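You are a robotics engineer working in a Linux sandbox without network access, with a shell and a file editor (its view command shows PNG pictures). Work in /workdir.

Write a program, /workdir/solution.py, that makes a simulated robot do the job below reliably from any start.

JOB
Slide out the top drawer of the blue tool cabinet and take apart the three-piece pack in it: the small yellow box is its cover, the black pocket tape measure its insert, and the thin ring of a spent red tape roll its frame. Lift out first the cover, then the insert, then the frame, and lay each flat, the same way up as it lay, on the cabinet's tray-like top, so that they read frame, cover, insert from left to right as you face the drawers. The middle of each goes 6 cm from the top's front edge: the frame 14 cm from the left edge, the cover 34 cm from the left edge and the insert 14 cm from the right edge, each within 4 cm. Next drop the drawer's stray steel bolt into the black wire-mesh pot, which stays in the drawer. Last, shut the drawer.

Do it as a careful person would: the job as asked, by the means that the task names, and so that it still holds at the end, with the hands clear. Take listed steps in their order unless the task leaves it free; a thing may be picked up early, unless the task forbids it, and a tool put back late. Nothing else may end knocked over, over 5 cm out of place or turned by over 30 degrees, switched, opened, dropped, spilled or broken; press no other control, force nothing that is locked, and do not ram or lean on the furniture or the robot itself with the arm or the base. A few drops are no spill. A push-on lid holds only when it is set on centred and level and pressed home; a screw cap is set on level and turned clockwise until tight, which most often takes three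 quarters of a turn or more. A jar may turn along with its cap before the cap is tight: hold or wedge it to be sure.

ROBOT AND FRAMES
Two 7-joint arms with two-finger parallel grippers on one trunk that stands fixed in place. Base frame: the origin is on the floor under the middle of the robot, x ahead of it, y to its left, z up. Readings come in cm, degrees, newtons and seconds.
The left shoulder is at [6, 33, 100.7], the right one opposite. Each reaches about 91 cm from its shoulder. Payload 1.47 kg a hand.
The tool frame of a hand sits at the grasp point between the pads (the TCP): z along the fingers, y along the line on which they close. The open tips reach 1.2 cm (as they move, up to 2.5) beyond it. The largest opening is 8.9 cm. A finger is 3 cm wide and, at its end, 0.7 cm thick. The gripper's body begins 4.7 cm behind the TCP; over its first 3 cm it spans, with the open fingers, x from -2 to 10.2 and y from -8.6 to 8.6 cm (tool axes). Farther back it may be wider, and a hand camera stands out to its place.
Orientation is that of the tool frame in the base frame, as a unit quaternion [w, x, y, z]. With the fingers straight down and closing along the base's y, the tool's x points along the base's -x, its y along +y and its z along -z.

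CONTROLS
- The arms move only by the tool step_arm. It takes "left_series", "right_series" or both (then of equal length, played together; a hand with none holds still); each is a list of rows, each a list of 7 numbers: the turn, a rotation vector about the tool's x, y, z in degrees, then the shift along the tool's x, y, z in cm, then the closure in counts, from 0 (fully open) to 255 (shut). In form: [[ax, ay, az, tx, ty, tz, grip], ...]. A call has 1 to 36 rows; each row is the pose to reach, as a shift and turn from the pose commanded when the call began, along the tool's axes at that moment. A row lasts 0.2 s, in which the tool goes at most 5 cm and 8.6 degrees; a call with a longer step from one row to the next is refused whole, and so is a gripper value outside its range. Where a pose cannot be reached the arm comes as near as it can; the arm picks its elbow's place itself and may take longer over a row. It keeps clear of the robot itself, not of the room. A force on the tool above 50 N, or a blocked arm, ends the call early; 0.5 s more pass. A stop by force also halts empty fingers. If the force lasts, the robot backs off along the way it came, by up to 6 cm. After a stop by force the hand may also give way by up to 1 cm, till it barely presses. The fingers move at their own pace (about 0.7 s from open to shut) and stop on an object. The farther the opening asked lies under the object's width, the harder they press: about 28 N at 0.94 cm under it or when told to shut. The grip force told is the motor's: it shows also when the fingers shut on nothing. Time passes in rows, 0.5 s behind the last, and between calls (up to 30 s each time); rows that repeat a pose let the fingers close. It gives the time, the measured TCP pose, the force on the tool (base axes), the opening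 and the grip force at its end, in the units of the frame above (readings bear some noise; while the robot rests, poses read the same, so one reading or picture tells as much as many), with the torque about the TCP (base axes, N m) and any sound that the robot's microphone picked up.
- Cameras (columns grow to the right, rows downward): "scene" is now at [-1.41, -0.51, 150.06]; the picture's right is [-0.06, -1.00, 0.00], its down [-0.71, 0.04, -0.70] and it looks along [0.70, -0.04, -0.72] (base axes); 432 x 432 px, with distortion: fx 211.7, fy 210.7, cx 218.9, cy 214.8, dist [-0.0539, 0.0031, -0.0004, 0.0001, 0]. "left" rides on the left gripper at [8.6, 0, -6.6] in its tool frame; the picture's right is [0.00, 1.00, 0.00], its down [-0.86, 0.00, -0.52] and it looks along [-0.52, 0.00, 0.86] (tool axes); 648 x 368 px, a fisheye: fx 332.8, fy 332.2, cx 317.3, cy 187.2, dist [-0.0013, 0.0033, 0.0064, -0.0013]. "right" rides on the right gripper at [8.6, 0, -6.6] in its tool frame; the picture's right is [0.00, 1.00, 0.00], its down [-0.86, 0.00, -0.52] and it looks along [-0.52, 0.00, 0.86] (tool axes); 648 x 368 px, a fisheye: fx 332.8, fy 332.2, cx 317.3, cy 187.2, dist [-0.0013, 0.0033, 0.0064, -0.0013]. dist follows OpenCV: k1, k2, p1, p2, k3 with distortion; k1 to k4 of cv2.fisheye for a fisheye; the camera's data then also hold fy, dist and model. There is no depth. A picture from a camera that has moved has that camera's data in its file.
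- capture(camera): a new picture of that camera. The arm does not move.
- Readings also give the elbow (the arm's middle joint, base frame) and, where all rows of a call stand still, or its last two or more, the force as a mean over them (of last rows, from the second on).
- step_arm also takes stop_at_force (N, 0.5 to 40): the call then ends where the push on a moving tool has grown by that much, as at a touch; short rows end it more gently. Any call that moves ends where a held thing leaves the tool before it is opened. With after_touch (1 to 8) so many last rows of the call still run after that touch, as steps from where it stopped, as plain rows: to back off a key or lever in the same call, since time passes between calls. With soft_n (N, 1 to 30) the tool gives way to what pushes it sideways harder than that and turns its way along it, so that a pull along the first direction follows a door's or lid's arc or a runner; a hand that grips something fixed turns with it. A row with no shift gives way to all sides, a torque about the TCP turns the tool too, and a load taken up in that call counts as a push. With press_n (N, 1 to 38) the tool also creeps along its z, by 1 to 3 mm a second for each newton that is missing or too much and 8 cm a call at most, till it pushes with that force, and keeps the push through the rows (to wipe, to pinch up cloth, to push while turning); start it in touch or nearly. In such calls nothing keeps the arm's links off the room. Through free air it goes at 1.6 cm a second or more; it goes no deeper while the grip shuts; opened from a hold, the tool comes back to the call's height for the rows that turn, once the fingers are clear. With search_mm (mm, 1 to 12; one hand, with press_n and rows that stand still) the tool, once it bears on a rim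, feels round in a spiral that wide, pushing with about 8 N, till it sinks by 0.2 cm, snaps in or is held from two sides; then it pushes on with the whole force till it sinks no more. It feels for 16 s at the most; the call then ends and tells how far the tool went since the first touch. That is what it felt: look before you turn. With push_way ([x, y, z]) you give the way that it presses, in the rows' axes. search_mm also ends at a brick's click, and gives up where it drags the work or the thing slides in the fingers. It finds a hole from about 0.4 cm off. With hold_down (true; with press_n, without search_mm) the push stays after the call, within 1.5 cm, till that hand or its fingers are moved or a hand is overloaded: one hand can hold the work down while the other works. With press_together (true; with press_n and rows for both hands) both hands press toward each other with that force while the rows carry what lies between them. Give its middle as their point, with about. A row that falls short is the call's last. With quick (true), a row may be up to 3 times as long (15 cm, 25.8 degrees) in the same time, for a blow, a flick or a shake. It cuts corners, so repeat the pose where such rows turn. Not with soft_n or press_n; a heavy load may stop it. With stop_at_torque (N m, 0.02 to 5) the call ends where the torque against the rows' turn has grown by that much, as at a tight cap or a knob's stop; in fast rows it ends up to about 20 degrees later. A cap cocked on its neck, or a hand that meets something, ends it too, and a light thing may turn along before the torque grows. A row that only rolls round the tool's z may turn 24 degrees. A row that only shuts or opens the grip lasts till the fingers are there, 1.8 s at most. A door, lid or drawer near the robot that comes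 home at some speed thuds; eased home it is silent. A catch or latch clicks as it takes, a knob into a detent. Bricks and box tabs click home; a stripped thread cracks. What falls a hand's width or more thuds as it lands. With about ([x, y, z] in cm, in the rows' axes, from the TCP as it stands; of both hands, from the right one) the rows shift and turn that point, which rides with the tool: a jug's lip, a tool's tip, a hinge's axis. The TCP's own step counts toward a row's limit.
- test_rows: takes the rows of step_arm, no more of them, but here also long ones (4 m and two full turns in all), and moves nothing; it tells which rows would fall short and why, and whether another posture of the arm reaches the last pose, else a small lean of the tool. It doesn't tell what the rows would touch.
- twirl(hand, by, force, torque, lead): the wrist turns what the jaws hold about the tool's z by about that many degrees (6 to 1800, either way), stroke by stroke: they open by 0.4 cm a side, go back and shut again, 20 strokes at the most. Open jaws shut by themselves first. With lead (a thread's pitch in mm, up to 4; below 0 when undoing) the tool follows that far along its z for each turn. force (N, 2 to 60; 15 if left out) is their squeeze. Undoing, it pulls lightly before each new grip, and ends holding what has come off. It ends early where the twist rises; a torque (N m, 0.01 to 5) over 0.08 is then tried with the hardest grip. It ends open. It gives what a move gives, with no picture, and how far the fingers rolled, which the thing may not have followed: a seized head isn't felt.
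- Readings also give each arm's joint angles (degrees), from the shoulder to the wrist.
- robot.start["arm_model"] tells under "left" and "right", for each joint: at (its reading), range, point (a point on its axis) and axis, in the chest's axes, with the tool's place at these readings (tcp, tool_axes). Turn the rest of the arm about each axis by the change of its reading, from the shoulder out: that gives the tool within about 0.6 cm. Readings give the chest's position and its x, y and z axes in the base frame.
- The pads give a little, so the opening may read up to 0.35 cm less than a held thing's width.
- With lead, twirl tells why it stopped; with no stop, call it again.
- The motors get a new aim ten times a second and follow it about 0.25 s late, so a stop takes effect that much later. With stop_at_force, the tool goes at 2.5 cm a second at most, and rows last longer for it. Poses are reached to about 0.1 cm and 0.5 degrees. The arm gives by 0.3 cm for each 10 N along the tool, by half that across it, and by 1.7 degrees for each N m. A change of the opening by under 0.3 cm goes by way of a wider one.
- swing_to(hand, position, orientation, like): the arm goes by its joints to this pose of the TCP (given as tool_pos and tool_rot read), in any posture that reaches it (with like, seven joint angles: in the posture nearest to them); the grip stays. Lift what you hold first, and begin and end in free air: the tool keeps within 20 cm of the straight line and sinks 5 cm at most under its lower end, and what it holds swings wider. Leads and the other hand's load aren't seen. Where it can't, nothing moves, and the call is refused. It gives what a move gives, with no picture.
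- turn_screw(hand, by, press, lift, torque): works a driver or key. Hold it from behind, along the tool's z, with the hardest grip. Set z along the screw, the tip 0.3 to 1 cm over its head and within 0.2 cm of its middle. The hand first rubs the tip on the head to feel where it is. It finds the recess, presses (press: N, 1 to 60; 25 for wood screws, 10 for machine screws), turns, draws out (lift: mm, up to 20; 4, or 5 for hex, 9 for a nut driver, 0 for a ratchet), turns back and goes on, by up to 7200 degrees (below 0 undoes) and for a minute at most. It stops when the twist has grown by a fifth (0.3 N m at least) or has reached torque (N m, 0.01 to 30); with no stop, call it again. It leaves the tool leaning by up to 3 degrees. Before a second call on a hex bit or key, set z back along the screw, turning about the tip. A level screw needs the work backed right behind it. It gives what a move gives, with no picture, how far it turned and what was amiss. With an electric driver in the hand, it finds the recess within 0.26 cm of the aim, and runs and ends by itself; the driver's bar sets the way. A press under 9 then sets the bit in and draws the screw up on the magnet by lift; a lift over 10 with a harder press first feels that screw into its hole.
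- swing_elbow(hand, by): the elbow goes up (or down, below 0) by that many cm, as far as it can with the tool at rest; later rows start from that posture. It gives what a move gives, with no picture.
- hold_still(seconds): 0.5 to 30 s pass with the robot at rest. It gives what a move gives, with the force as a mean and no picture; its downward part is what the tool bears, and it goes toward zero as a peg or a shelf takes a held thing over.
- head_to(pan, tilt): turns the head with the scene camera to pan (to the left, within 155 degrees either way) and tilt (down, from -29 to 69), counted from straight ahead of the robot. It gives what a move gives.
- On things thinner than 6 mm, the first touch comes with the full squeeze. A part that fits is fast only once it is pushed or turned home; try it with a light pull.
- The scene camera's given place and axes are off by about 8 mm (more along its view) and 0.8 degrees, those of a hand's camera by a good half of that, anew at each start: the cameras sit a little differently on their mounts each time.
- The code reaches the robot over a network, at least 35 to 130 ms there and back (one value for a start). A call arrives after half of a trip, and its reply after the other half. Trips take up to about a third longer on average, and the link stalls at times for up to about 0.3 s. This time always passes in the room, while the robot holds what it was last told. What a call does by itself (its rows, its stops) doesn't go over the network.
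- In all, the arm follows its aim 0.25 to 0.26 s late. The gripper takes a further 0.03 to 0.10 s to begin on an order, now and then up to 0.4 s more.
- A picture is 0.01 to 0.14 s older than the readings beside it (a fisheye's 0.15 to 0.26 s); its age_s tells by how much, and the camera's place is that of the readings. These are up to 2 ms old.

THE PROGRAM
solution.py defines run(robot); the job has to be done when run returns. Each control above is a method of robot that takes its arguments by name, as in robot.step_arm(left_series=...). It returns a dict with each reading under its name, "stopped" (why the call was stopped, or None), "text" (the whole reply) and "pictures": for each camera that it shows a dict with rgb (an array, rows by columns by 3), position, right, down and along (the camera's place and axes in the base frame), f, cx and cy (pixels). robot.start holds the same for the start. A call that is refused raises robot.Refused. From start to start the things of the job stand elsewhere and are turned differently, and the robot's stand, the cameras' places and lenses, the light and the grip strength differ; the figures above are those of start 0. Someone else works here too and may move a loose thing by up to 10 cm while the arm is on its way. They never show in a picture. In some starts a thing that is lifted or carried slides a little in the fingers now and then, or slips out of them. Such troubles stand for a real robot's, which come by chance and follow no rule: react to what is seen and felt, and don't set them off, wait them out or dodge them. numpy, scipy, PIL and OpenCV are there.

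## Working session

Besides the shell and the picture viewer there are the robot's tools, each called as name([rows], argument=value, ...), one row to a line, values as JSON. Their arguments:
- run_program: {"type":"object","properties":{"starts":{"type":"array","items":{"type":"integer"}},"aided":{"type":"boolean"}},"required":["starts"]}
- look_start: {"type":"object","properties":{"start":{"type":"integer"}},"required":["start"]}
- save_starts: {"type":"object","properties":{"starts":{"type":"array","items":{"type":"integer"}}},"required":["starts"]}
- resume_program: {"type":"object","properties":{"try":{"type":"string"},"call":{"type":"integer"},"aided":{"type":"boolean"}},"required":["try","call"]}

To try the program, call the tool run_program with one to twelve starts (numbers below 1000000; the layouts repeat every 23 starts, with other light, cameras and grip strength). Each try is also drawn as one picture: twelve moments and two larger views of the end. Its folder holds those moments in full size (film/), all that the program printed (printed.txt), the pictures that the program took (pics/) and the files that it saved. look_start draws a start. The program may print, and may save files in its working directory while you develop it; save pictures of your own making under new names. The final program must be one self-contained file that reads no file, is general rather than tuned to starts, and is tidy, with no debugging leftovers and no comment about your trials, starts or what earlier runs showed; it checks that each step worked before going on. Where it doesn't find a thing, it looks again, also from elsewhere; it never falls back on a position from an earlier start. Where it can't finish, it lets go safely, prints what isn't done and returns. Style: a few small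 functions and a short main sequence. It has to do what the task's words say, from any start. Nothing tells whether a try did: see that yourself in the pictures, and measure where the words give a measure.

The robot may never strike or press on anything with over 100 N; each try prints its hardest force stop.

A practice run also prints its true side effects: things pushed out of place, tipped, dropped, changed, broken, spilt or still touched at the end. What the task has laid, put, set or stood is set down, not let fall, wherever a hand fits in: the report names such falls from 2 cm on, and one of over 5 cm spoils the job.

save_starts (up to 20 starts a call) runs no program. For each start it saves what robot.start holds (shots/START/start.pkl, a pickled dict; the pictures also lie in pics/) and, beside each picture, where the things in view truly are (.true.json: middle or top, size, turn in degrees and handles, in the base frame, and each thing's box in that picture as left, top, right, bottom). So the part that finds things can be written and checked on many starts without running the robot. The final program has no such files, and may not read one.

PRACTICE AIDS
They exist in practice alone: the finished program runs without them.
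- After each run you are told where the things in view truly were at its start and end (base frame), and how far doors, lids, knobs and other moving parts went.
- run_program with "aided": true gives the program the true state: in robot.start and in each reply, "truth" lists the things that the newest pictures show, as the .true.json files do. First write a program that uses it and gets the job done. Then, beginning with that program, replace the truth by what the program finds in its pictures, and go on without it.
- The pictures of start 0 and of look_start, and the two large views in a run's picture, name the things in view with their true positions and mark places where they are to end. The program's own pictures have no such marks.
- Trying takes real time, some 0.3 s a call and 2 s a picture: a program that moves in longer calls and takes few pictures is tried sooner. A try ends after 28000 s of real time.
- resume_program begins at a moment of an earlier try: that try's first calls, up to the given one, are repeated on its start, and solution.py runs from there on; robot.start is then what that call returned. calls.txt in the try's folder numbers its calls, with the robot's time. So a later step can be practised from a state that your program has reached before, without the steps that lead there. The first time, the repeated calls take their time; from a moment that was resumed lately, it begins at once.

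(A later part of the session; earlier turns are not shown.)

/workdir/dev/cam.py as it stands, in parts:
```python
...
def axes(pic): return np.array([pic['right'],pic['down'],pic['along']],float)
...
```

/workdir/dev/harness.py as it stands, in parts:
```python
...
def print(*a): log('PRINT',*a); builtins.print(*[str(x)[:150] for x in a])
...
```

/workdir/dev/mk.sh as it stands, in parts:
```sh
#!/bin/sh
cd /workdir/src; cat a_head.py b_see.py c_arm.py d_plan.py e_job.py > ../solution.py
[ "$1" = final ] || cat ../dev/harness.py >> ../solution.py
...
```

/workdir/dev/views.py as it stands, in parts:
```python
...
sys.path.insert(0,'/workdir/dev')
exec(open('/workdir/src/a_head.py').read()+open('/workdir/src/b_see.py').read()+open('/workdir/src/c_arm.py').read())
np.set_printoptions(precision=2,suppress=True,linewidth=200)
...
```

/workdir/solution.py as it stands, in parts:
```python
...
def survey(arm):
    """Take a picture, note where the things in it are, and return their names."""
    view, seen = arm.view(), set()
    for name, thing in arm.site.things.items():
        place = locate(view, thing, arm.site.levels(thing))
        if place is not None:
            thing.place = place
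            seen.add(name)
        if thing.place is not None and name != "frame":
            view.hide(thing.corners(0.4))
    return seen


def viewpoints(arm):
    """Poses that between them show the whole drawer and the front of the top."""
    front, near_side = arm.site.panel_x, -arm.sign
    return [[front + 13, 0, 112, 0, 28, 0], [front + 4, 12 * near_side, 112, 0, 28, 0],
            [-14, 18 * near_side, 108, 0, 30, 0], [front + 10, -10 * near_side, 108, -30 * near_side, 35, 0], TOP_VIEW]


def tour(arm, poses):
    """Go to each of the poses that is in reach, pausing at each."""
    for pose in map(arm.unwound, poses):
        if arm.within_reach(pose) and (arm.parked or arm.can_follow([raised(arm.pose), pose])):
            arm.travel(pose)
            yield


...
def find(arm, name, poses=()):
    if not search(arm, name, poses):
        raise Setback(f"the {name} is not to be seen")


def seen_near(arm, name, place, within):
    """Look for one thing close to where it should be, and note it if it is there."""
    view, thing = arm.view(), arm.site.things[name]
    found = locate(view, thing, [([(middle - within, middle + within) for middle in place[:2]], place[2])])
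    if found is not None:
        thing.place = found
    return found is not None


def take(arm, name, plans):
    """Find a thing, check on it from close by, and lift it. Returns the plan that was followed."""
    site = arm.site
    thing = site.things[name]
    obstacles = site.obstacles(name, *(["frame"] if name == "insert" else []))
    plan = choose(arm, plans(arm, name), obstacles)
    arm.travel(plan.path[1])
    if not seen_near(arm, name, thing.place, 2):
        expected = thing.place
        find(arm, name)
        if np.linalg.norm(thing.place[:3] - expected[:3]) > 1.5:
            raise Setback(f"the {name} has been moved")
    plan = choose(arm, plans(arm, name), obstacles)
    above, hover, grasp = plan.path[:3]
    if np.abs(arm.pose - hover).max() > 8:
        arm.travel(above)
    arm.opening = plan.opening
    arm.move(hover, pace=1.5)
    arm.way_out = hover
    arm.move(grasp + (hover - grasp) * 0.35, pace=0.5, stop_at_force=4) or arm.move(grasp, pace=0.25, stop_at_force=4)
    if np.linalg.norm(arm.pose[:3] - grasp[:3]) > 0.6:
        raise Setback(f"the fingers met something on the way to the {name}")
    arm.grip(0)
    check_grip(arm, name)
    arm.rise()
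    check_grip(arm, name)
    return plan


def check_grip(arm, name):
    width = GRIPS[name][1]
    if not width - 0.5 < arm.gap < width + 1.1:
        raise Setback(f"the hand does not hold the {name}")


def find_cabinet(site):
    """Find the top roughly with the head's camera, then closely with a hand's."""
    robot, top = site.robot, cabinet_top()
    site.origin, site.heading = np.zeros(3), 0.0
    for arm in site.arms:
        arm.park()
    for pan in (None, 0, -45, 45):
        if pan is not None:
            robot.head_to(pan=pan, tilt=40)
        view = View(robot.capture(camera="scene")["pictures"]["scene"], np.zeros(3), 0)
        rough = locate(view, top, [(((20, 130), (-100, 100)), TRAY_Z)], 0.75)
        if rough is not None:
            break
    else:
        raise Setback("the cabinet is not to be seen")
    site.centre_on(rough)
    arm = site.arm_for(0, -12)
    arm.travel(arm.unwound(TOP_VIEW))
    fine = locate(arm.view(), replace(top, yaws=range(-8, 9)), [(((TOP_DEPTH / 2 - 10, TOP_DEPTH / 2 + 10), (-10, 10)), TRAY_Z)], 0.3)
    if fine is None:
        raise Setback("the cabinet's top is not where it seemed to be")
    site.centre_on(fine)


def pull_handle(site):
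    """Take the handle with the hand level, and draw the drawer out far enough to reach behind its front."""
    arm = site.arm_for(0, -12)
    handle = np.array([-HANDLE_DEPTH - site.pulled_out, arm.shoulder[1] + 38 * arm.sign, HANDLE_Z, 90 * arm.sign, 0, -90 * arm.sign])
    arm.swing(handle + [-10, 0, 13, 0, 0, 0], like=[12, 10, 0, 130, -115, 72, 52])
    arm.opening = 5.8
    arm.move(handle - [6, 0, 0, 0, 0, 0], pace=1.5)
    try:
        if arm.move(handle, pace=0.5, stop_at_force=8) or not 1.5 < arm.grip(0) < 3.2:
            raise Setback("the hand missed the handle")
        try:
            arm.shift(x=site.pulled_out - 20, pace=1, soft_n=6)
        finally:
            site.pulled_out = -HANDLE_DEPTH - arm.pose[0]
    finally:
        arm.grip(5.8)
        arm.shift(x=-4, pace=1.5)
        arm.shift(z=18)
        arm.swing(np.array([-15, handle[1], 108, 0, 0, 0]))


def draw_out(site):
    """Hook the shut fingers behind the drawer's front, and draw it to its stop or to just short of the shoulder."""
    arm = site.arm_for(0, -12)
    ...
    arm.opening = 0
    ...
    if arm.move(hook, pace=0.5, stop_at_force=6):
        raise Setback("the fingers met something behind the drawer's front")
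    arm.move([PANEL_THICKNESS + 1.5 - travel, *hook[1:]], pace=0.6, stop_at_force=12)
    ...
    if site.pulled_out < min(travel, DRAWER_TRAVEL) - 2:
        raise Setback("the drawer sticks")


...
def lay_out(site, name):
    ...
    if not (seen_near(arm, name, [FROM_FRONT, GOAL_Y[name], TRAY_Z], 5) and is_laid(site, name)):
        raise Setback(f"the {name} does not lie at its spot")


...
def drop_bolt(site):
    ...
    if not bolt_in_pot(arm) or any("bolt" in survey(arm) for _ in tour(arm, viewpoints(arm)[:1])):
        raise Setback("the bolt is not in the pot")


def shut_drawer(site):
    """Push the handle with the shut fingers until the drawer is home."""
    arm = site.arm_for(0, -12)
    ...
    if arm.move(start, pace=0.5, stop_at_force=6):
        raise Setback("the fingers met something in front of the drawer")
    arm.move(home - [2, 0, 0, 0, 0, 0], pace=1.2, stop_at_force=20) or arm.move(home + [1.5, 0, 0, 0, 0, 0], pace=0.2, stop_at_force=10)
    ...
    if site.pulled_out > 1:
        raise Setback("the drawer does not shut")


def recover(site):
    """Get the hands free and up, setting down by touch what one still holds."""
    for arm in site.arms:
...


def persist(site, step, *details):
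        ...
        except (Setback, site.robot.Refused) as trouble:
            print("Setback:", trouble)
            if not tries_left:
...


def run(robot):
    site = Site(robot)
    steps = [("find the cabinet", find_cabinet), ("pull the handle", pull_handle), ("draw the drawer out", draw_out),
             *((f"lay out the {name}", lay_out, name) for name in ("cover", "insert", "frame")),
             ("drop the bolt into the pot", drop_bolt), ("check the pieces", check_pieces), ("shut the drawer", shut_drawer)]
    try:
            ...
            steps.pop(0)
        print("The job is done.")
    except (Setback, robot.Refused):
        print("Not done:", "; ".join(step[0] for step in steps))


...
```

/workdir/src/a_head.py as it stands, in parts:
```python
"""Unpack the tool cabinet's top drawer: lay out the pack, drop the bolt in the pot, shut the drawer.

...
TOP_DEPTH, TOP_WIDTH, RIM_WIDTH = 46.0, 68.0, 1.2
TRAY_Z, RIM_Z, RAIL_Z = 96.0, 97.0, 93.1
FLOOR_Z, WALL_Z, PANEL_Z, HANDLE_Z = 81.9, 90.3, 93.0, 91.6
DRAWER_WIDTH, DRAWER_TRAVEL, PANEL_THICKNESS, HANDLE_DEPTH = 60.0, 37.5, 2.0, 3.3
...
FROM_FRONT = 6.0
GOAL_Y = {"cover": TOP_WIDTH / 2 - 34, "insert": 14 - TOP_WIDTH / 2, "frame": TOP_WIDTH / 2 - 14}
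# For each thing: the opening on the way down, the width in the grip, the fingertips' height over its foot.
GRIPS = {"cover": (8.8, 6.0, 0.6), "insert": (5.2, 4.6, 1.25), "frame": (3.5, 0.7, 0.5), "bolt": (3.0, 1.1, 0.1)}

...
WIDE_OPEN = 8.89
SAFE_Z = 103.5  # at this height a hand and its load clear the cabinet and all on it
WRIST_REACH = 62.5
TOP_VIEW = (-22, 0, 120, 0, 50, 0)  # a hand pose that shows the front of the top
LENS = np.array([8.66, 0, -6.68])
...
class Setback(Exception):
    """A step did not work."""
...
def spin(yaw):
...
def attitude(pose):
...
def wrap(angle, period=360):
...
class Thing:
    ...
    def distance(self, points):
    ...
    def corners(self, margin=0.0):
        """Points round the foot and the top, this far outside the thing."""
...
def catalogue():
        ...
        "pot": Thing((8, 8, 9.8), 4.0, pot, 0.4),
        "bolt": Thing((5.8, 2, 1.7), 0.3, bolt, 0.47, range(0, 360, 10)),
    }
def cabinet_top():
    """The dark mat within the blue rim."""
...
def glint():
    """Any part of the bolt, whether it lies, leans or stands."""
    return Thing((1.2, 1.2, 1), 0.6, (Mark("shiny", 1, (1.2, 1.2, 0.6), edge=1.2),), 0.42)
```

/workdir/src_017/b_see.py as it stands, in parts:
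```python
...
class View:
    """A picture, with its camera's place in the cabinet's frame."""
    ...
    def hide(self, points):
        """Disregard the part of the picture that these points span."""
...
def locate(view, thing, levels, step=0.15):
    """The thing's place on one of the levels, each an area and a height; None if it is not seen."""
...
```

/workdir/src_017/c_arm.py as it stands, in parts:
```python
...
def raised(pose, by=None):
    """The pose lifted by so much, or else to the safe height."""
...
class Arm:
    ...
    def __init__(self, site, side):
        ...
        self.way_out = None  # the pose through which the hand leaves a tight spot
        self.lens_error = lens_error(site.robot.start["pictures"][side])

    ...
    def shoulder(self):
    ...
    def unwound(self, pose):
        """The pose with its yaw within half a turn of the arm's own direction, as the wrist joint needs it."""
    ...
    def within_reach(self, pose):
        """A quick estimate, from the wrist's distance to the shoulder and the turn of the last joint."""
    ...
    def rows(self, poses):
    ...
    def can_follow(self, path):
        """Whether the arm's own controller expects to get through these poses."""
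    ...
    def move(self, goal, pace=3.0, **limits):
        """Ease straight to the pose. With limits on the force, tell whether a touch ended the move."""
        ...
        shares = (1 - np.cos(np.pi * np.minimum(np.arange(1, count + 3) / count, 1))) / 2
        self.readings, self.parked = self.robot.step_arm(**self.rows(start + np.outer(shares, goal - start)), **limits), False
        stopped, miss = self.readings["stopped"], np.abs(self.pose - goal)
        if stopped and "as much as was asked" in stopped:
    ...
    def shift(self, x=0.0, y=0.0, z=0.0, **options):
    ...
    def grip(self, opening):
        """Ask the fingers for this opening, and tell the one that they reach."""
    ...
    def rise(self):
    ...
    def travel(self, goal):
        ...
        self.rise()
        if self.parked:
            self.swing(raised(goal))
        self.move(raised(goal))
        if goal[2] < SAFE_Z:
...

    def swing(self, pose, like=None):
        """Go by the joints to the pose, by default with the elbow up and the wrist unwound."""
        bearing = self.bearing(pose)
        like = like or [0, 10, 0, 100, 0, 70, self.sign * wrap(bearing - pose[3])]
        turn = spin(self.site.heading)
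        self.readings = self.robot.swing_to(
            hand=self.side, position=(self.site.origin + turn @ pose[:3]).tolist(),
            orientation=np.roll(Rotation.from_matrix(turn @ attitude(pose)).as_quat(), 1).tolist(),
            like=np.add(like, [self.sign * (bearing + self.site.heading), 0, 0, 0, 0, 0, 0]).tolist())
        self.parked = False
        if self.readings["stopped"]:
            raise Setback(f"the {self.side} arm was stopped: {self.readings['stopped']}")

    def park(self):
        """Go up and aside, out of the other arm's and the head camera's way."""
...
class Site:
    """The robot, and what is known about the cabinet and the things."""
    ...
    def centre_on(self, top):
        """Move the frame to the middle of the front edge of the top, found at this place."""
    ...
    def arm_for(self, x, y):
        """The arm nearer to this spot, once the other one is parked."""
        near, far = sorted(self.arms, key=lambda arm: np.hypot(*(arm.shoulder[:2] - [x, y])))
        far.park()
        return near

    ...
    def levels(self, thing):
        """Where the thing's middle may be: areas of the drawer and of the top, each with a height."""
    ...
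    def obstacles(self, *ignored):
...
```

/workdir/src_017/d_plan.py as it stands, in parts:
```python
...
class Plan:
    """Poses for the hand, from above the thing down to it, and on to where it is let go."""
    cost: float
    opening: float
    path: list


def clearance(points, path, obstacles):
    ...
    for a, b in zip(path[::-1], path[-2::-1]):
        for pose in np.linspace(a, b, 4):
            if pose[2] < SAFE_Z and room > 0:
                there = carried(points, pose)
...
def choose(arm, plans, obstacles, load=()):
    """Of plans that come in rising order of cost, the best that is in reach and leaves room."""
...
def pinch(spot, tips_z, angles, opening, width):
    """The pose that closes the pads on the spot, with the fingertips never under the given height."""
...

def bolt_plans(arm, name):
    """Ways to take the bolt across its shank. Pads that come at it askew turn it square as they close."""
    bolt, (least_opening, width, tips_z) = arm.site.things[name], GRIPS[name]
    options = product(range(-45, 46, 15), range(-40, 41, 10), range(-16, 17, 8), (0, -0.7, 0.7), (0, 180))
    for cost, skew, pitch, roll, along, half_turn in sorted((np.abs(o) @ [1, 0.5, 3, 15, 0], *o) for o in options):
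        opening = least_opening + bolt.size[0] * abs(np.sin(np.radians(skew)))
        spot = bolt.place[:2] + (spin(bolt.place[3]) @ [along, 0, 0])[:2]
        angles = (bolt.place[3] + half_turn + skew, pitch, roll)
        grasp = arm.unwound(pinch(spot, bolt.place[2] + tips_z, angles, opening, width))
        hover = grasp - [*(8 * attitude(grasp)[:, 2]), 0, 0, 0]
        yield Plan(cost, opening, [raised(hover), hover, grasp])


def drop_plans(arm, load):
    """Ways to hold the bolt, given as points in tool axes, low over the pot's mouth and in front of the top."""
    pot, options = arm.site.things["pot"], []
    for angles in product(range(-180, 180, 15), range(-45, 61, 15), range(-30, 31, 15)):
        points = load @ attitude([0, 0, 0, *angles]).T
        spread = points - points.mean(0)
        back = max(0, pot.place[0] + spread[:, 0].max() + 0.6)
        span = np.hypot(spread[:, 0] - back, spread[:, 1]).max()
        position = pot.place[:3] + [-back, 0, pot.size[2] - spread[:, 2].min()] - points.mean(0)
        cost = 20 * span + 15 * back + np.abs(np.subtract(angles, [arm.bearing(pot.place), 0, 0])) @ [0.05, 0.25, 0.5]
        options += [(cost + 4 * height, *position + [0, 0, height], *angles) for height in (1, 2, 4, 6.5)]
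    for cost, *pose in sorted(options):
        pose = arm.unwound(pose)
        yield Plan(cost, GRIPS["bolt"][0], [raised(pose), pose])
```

View /workdir/pics/t1.png

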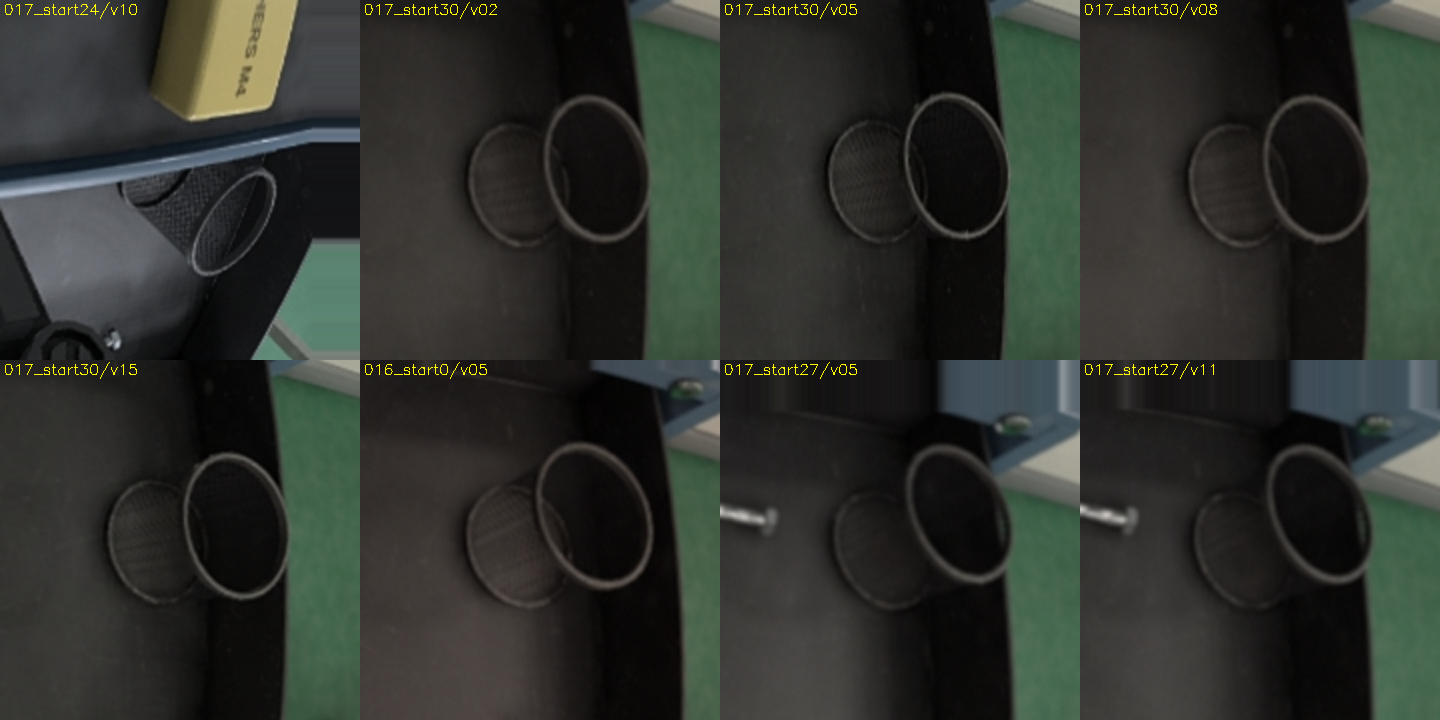

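```bash
cd /workdir; python - <<'E'
def sub(f,a,b):
    s=open('src/'+f).read(); assert s.count(a)==1,(f,a,s.count(a)); open('src/'+f,'w').write(s.replace(a,b))
sub('a_head.py','edge=1.2),), 0.42)','edge=1.2),), 0.58)')
sub('a_head.py','bolt, 0.47,','bolt, 0.53,')
sub('a_head.py','"insert": (5.2, 4.6, 1.25)','"insert": (5.22, 4.6, 1.25)')
# ---- arm
sub('c_arm.py','''        if self.parked:
            self.swing(raised(goal))
        self.move(raised(goal))''','''        self.move(raised(goal))''')
sub('c_arm.py','''        self.readings, self.parked = self.robot.step_arm(**self.rows(start + np.outer(shares, goal - start)), **limits), False
''','''        self.readings = self.robot.step_arm(**self.rows(start + np.outer(shares, goal - start)), **limits)
''')
s=open('src/c_arm.py').read()
i,j=s.index('    def swing(self'),s.index('    def park(self')
s=s[:i]+'''    def swing(self, pose, like=None):
        """Go by the joints to the pose, by default with the elbow up and the wrist unwound."""
        bearing, turn = self.bearing(pose), spin(self.site.heading)
        like = like or [0, 10, 0, 100, 0, 70, self.sign * wrap(bearing - pose[3])]
        self.readings = self.robot.swing_to(
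            hand=self.side, position=(self.site.origin + turn @ pose[:3]).tolist(),
            orientation=np.roll(Rotation.from_matrix(turn @ attitude(pose)).as_quat(), 1).tolist(),
            like=np.add(like, [self.sign * (bearing + self.site.heading), 0, 0, 0, 0, 0, 0]).tolist())
        self.parked = False
        if self.readings["stopped"]:
            raise Setback(f"the {self.side} arm was stopped: {self.readings['stopped']}")

'''+s[j:]
open('src/c_arm.py','w').write(s)
sub('c_arm.py','''        """The arm nearer to this spot, once the other one is parked."""
        near, far = sorted(self.arms, key=lambda arm: np.hypot(*(arm.shoulder[:2] - [x, y])))
        far.park()
''','''        """The arm nearer to this spot, brought out once the other one is parked."""
        near, far = sorted(self.arms, key=lambda arm: np.hypot(*(arm.shoulder[:2] - [x, y])))
        far.park()
        if near.parked:
            near.swing(np.array(TOP_VIEW))
''')
# ---- plan
sub('d_plan.py','''    opening: float
    path: list
''','''    opening: float
    path: list
    firm: bool = True  # whether the grip is good enough for carrying
''')
sub('d_plan.py','np.linspace(a, b, 4):\n            if pose[2]','np.linspace(a, b, 4 + int(np.hypot(*(b - a)[:2]) / 4)):\n            if pose[2]')
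s=open('src/d_plan.py').read()
i,j=s.index('def bolt_plans'),s.index('def drop_plans')
s=s[:i]+'''def bolt_plans(arm, name):
    """Ways to pinch the bolt: firmly, square across its shank, or else askew, leaning or end to end."""
    bolt, (least_opening, shank, tips_z) = arm.site.things[name], GRIPS[name]
    plans = []
    for skew, pitch, roll, along, half_turn in product((*range(-45, 46, 15), 90), range(-40, 41, 10), range(-16, 17, 8),
                                                       (0, -0.7, 0.7, -1.4, 1.4), (0, 180)):
        firm = abs(skew) <= 15 and abs(pitch) <= 10 and roll == 0 and abs(along) < 1
        cost = np.abs([skew, pitch, roll, along]) @ [0.5, 1, 3, 15] + 30 * (not firm)
        plans.append((cost, firm, skew, along, (bolt.place[3] + half_turn + skew, pitch, roll)))
    for cost, firm, skew, along, angles in sorted(plans):
        opening = least_opening + 5 * abs(np.sin(np.radians(skew)))
        spot = bolt.place[:3] + spin(bolt.place[3]) @ [-0.3, 0, 0] + spin(angles[0]) @ [along, 0, 0]
        grasp = arm.unwound(pinch(spot[:2], spot[2] + tips_z, angles, opening, bolt.size[0] if skew == 90 else shank))
        hover = grasp - [*(8 * attitude(grasp)[:, 2]), 0, 0, 0]
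        yield Plan(cost, opening, [raised(hover), hover, grasp], firm)


def slide_plans(site, pinched):
    """Ways to go on from a plan that pinched the bolt, sliding it over the floor to a more open spot."""
    bolt, grasp = site.things["bolt"], pinched.path[-1]
    xs, ys = site.levels(bolt)[0][0]
    spots = np.array(list(product(np.arange(*xs, 2), np.arange(*ys, 2), [FLOOR_Z])))
    room = np.min([other.distance(spots + [0, 0, z]) for other in site.obstacles("bolt") for z in (1, 12)], 0)
    costs = np.linalg.norm(spots - bolt.place[:3], axis=1) - 4 * np.minimum(room, 11)
    for cost, spot in zip(np.sort(costs), spots[np.argsort(costs)]):
        end = grasp + [*(spot - bolt.place[:3]), 0, 0, 0]
        yield Plan(cost, pinched.opening, [grasp, end, raised(end)])


'''+s[j:]
open('src/d_plan.py','w').write(s)
E
cat > src/e_job.py <<'E'
# ---------------------------------------------------------------- finding

def survey(arm):
    """Take a picture, note where the things in it are, and return their names."""
    view, seen = arm.view(), set()
    for name, thing in arm.site.things.items():
        place = locate(view, thing, arm.site.levels(thing))
        if place is not None:
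            thing.place = place
            seen.add(name)
        if thing.place is not None:
            view.hide(thing.corners(0.4))
    return seen


def close_views(thing):
    """Poses that look down at where the thing was last seen, from in front of the top."""
    if thing.place is None:
        return []
    x, y = thing.place[:2]
    return [[min(x, -6) - 4 - back, y, SAFE_Z + 2, 0, 28 + 2 * back + 2.3 * max(x, 0), 0] for back in (0, 5)]


def wide_views(arm):
    """Poses that between them show the whole drawer and the front of the top."""
    front, side = arm.site.panel_x, -arm.sign
    return [[front + 13, 0, 112, 0, 28, 0], [front + 4, 12 * side, 112, 0, 28, 0], [-14, 18 * side, 108, 0, 30, 0],
            [front + 10, -10 * side, 108, -30 * side, 35, 0], [-20, 8 * side, SAFE_Z, 0, 55, 0], TOP_VIEW]


def tour(arm, poses):
    """Go to each of the poses that is in reach, pausing at each."""
    for pose in map(arm.unwound, poses):
        if arm.within_reach(pose) and arm.can_follow([raised(arm.pose), pose]):
            arm.travel(pose)
            yield


def find(arm, name):
    """Look from one pose after another until the thing is seen."""
    thing = arm.site.things[name]
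    poses, thing.place = close_views(thing)[:1] + wide_views(arm), None
    if not any(name in survey(arm) for _ in tour(arm, poses)):
        raise Setback(f"the {name} is not to be seen")


def seen_near(arm, thing, place, within):
    """Look for one thing close to where it should be, and note it if it is there."""
    found = locate(arm.view(), thing, [([(middle - within, middle + within) for middle in place[:2]], place[2])])
    if found is not None:
        thing.place = found
    return found is not None


def find_cabinet(site):
    """Find the top roughly with the head's camera, then closely with a hand's."""
    robot, top = site.robot, cabinet_top()
    site.origin, site.heading = np.zeros(3), 0.0
    for arm in site.arms:
        arm.park()
    for pan in (None, 0, -45, 45):
        if pan is not None:
            robot.head_to(pan=pan, tilt=40)
        view = View(robot.capture(camera="scene")["pictures"]["scene"], site.origin, site.heading)
        rough = locate(view, top, [(((20, 130), (-100, 100)), TRAY_Z)], 0.75)
        if rough is not None:
            break
    else:
        raise Setback("the cabinet is not to be seen")
    site.centre_on(rough)
    area = (TOP_DEPTH / 2 - 10, TOP_DEPTH / 2 + 10), (-10, 10)
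    fine = locate(site.arm_for(*DRAWER_SPOT).view(), replace(top, yaws=range(-8, 9)), [(area, TRAY_Z)], 0.3)
    if fine is None:
        raise Setback("the cabinet's top is not where it seemed to be")
    site.centre_on(fine)


# ---------------------------------------------------------------- the drawer

def pull_handle(site):
    """Take the handle with the hand level, and draw the drawer out far enough to reach behind its front."""
    arm = site.arm_for(*DRAWER_SPOT)
    travel = max(20, -arm.shoulder[0] - 40)
    handle = np.array([-HANDLE_DEPTH - site.pulled_out, arm.shoulder[1] + 38 * arm.sign, HANDLE_Z,
                       90 * arm.sign, 0, -90 * arm.sign])
    arm.swing(handle + [-10, 0, 13, 0, 0, 0], like=[12, 10, 0, 130, -115, 72, 52])
    arm.opening = 5.8
    arm.move(handle - [6, 0, 0, 0, 0, 0], pace=1.5)
    try:
        if arm.move(handle, pace=0.5, stop_at_force=8) or not 1.5 < arm.grip(0) < 3.2:
            raise Setback("the hand missed the handle")
        try:
            arm.shift(x=site.pulled_out - travel, pace=1, soft_n=6)
        finally:
            site.pulled_out = -HANDLE_DEPTH - arm.pose[0]
    finally:
        arm.grip(5.8)
        arm.shift(x=-4, pace=1.5)
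        arm.shift(z=18)


def draw_out(site):
    """Hook the shut fingers behind the drawer's front, and draw it to its stop or to just short of the shoulder."""
    arm = site.arm_for(*DRAWER_SPOT)
    travel = min(DRAWER_TRAVEL + 1.5, -arm.shoulder[0] - HANDLE_DEPTH - 7.7)
    hook = np.array([site.panel_x + 3, arm.shoulder[1] + 34 * arm.sign, PANEL_Z + 1.3, 0, 0, 0])
    arm.swing(raised(hook, 12))
    arm.opening = 0
    arm.move(raised(hook, 3), pace=1.5)
    if arm.move(hook, pace=0.5, stop_at_force=6):
        raise Setback("the fingers met something behind the drawer's front")
    arm.move([PANEL_THICKNESS + 1.5 - travel, *hook[1:]], pace=0.6, stop_at_force=12)
    site.pulled_out = PANEL_THICKNESS + 1.5 - arm.pose[0]
    arm.shift(x=1, z=0.5)
    if site.pulled_out < min(travel, DRAWER_TRAVEL) - 2:
        raise Setback("the drawer sticks")


def shut_drawer(site):
    """Push the handle with the shut fingers until the drawer is home."""
    arm = site.arm_for(*DRAWER_SPOT)
    y, z, ahead = arm.shoulder[1] + 36 * arm.sign, HANDLE_Z + 1.6, np.array([1, 0, 0, 0, 0, 0])
    start = np.array([-site.pulled_out - HANDLE_DEPTH - 3.5, y, z, 0, 0, 0])
    home = np.array([-HANDLE_DEPTH - 2.4, y, z, 0, 25, 0])
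    arm.opening = 0
    arm.travel(raised(start, 4))
    if arm.move(start, pace=0.5, stop_at_force=6):
        raise Setback("the fingers met something in front of the drawer")
    if not arm.move(home - 2 * ahead, pace=1.2, stop_at_force=20):
        arm.move(home + 1.5 * ahead, pace=0.2, stop_at_force=10)
    site.pulled_out = max(0, home[0] - arm.pose[0])
    arm.shift(x=-3, pace=1)
    if site.pulled_out > 1:
        raise Setback("the drawer does not shut")


# ---------------------------------------------------------------- the pieces and the bolt

def feel_down(arm, grasp):
    """Go gently to the grasp pose, and tell whether the fingers got there."""
    arm.move(grasp, pace=0.25, stop_at_force=4)
    return np.linalg.norm(arm.pose[:3] - grasp[:3]) < 0.45


def check_grip(arm, name):
    if arm.gap < GRIPS[name][1] - 0.5:
        raise Setback(f"the hand does not hold the {name}")


def take(arm, name, plans):
    """Go to a thing, check its place from close by, and grip it. Returns the plan that was followed."""
    site, thing = arm.site, arm.site.things[name]
    ignored = (name, "frame") if name == "insert" else (name,)
    arm.travel(choose(arm, plans(arm, name), site.obstacles(*ignored)).path[1])
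    if not seen_near(arm, thing, thing.place, 2):
        expected = thing.place
        find(arm, name)
        if np.linalg.norm(thing.place[:3] - expected[:3]) > 1.5:
            raise Setback(f"the {name} has been moved")
    plan = choose(arm, plans(arm, name), site.obstacles(*ignored))
    above, hover, grasp = plan.path[:3]
    if np.abs(arm.pose - hover).max() > 8:
        arm.travel(above)
    arm.opening = plan.opening
    arm.move(hover, pace=1.5)
    arm.way_out = hover
    if arm.move(grasp + (hover - grasp) * 0.35, pace=0.5, stop_at_force=4):
        raise Setback(f"the hand met something on the way to the {name}")
    if not feel_down(arm, grasp):
        arm.grip((plan.opening + GRIPS[name][1]) / 2)
        if not feel_down(arm, grasp):
            raise Setback(f"the fingers do not get down beside the {name}")
    arm.grip(0)
    check_grip(arm, name)
    return plan


def is_laid(site, name):
    piece = site.things[name]
    return (piece.place[2] == TRAY_Z and np.hypot(*(piece.place[:2] - [FROM_FRONT, GOAL_Y[name]])) < 3
            and piece.corners()[:, 0].min() > RIM_WIDTH - 0.2)


def lay_out(site, name):
    """Unless a piece lies at its spot on the top, move it there, set it down by touch and look at it."""
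    spot = [FROM_FRONT, GOAL_Y[name], TRAY_Z]
    arm = site.arm_for(*spot[:2])
    find(arm, name)
    if is_laid(site, name):
        return
    above, release = take(arm, name, piece_plans).path[-2:]
    arm.rise()
    arm.move(above, pace=2)
    check_grip(arm, name)
    arm.move(raised(release, -1), pace=0.25, stop_at_force=3)
    arm.grip(max(arm.gap + 2, GRIPS[name][0]))
    arm.move(raised(release, 9), pace=1)
    arm.grip(WIDE_OPEN)
    if not (seen_near(arm, site.things[name], spot, 5) and is_laid(site, name)):
        raise Setback(f"the {name} does not lie at its spot")


def lift_bolt(arm):
    """Lift the bolt, first sliding it into the open if it cannot be held firmly. Returns it as points in tool axes."""
    site, bolt = arm.site, arm.site.things["bolt"]
    for slides_left in (2, 1, 0):
        find(arm, "bolt")
        plan = take(arm, "bolt", bolt_plans)
        if plan.firm or not slides_left:
            break
        grasp, end, _ = choose(arm, slide_plans(site, plan), site.obstacles("bolt")).path
        arm.way_out = None
        arm.shift(z=0.3)
        arm.move(raised(end, 0.3), pace=0.6, stop_at_force=6)
        bolt.place[:2] += (arm.pose - grasp)[:2]
        arm.grip(plan.opening)
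        arm.rise()
        arm.opening = WIDE_OPEN
    arm.rise()
    grasp = plan.path[-1]
    return (replace(bolt, place=np.array([*bolt.place[:3], grasp[3]])).corners() - grasp[:3]) @ attitude(grasp)


def bolt_in_pot(arm):
    pot = arm.site.things["pot"]
    find(arm, "pot")
    return any(seen_near(arm, glint(), pot.place, 2.4) for _ in tour(arm, close_views(pot)))


def drop_bolt(site):
    """Take the bolt, let it fall into the pot, and see that it is there."""
    arm, bolt = site.arm_for(*DRAWER_SPOT), site.things["bolt"]
    if bolt.place is None and bolt_in_pot(arm):
        return
    find(arm, "pot")
    load = lift_bolt(arm)
    find(arm, "pot")
    bolt.place = None
    above, drop = choose(arm, drop_plans(arm, load), site.obstacles(), load).path
    arm.travel(above)
    arm.move(drop, pace=0.5, stop_at_force=4)
    check_grip(arm, "bolt")
    arm.grip(GRIPS["bolt"][0])
    arm.rise()
    arm.opening = WIDE_OPEN
    if not bolt_in_pot(arm):
        raise Setback("the bolt is not in the pot")


# ---------------------------------------------------------------- the job

def recover(site):
    """Get the hands free and up, setting down by touch what one still holds."""
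    for arm in site.arms:
        if arm.opening == 0 and arm.gap > 0.3:
            if arm.way_out is None:
                arm.move([*arm.pose[:2], FLOOR_Z, *arm.pose[3:]], pace=0.4, stop_at_force=3)
            arm.grip(arm.gap + 1.5)
        arm.rise()
        arm.opening = WIDE_OPEN


def persist(site, step, *details):
    """Try a step until it works, eight times at most."""
    for tries_left in range(7, -1, -1):
        try:
            return step(site, *details)
        except (Setback, site.robot.Refused) as trouble:
            print("Setback:", trouble)
            if not tries_left:
                raise
        finally:
            recover(site)


def run(robot):
    site = Site(robot)
    steps = [("find the cabinet", find_cabinet), ("pull the handle", pull_handle), ("draw the drawer out", draw_out),
             *((f"lay out the {name}", lay_out, name) for name in ("cover", "insert", "frame")),
             ("drop the bolt into the pot", drop_bolt),
             *((f"check on the {name}", lay_out, name) for name in ("insert", "cover", "frame")),
             ("shut the drawer", shut_drawer)]
    try:
        while steps:
            persist(site, *steps[0][1:])
            steps.pop(0)
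        print("The job is done.")
    except (Setback, robot.Refused):
        print("Not done:", "; ".join(step[0] for step in steps))
E
python - <<'E'
s=open('/workdir/src/a_head.py').read()
s=s.replace("TOP_VIEW = (","DRAWER_SPOT = (0, -12)  # the arm nearer to this spot works the drawer and takes the bolt\nTOP_VIEW = (")
open('/workdir/src/a_head.py','w').write(s)
E
dev/mk.sh; python -c "
import json,glob
for i in range(23):
    f=glob.glob(f'/workdir/shots/{i}/pics/*scene*.true.json') or glob.glob(f'/workdir/shots/{i}/*scene*.true.json')
    if f:
        t=json.load(open(f[0])); t=t['things'] if isinstance(t,dict) and 'things' in t else t
        print(i,[ (x.get('top')) for x in t if x['name'].endswith('top')],end='; ')
"
```

```text
0 [[91.8, 5.0, 96.0]]; 1 [[91.8, 5.0, 96.0]]; 2 [[86.8, 5.0, 96.0]]; 3 [[91.8, 5.0, 96.0]]; 4 [[91.8, 5.0, 96.0]]; 5 [[64.9, -64.9, 96.0]]; 6 [[96.8, 0.0, 96.0]]; 7 [[91.8, 0.0, 96.0]]; 8 [[86.8, 0.0, 96.0]]; 9 [[86.8, 10.0, 96.0]]; 10 [[91.8, 5.0, 96.0]]; 11 [[91.8, 5.0, 96.0]]; 12 [[86.8, 5.0, 96.0]]; 13 [[91.8, 0.0, 96.0]]; 14 [[86.8, 5.0, 96.0]]; 15 [[91.8, 5.0, 96.0]]; 16 [[86.8, 5.0, 96.0]]; 17 [[91.8, 5.0, 96.0]]; 18 [[72.0, -64.9, 96.0]]; 19 [[68.4, -68.4, 96.0]]; 20 [[86.8, 5.0, 96.0]]; 21 [[96.8, 0.0, 96.0]]; 22 [[91.8, 0.0, 96.0]]; 
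```

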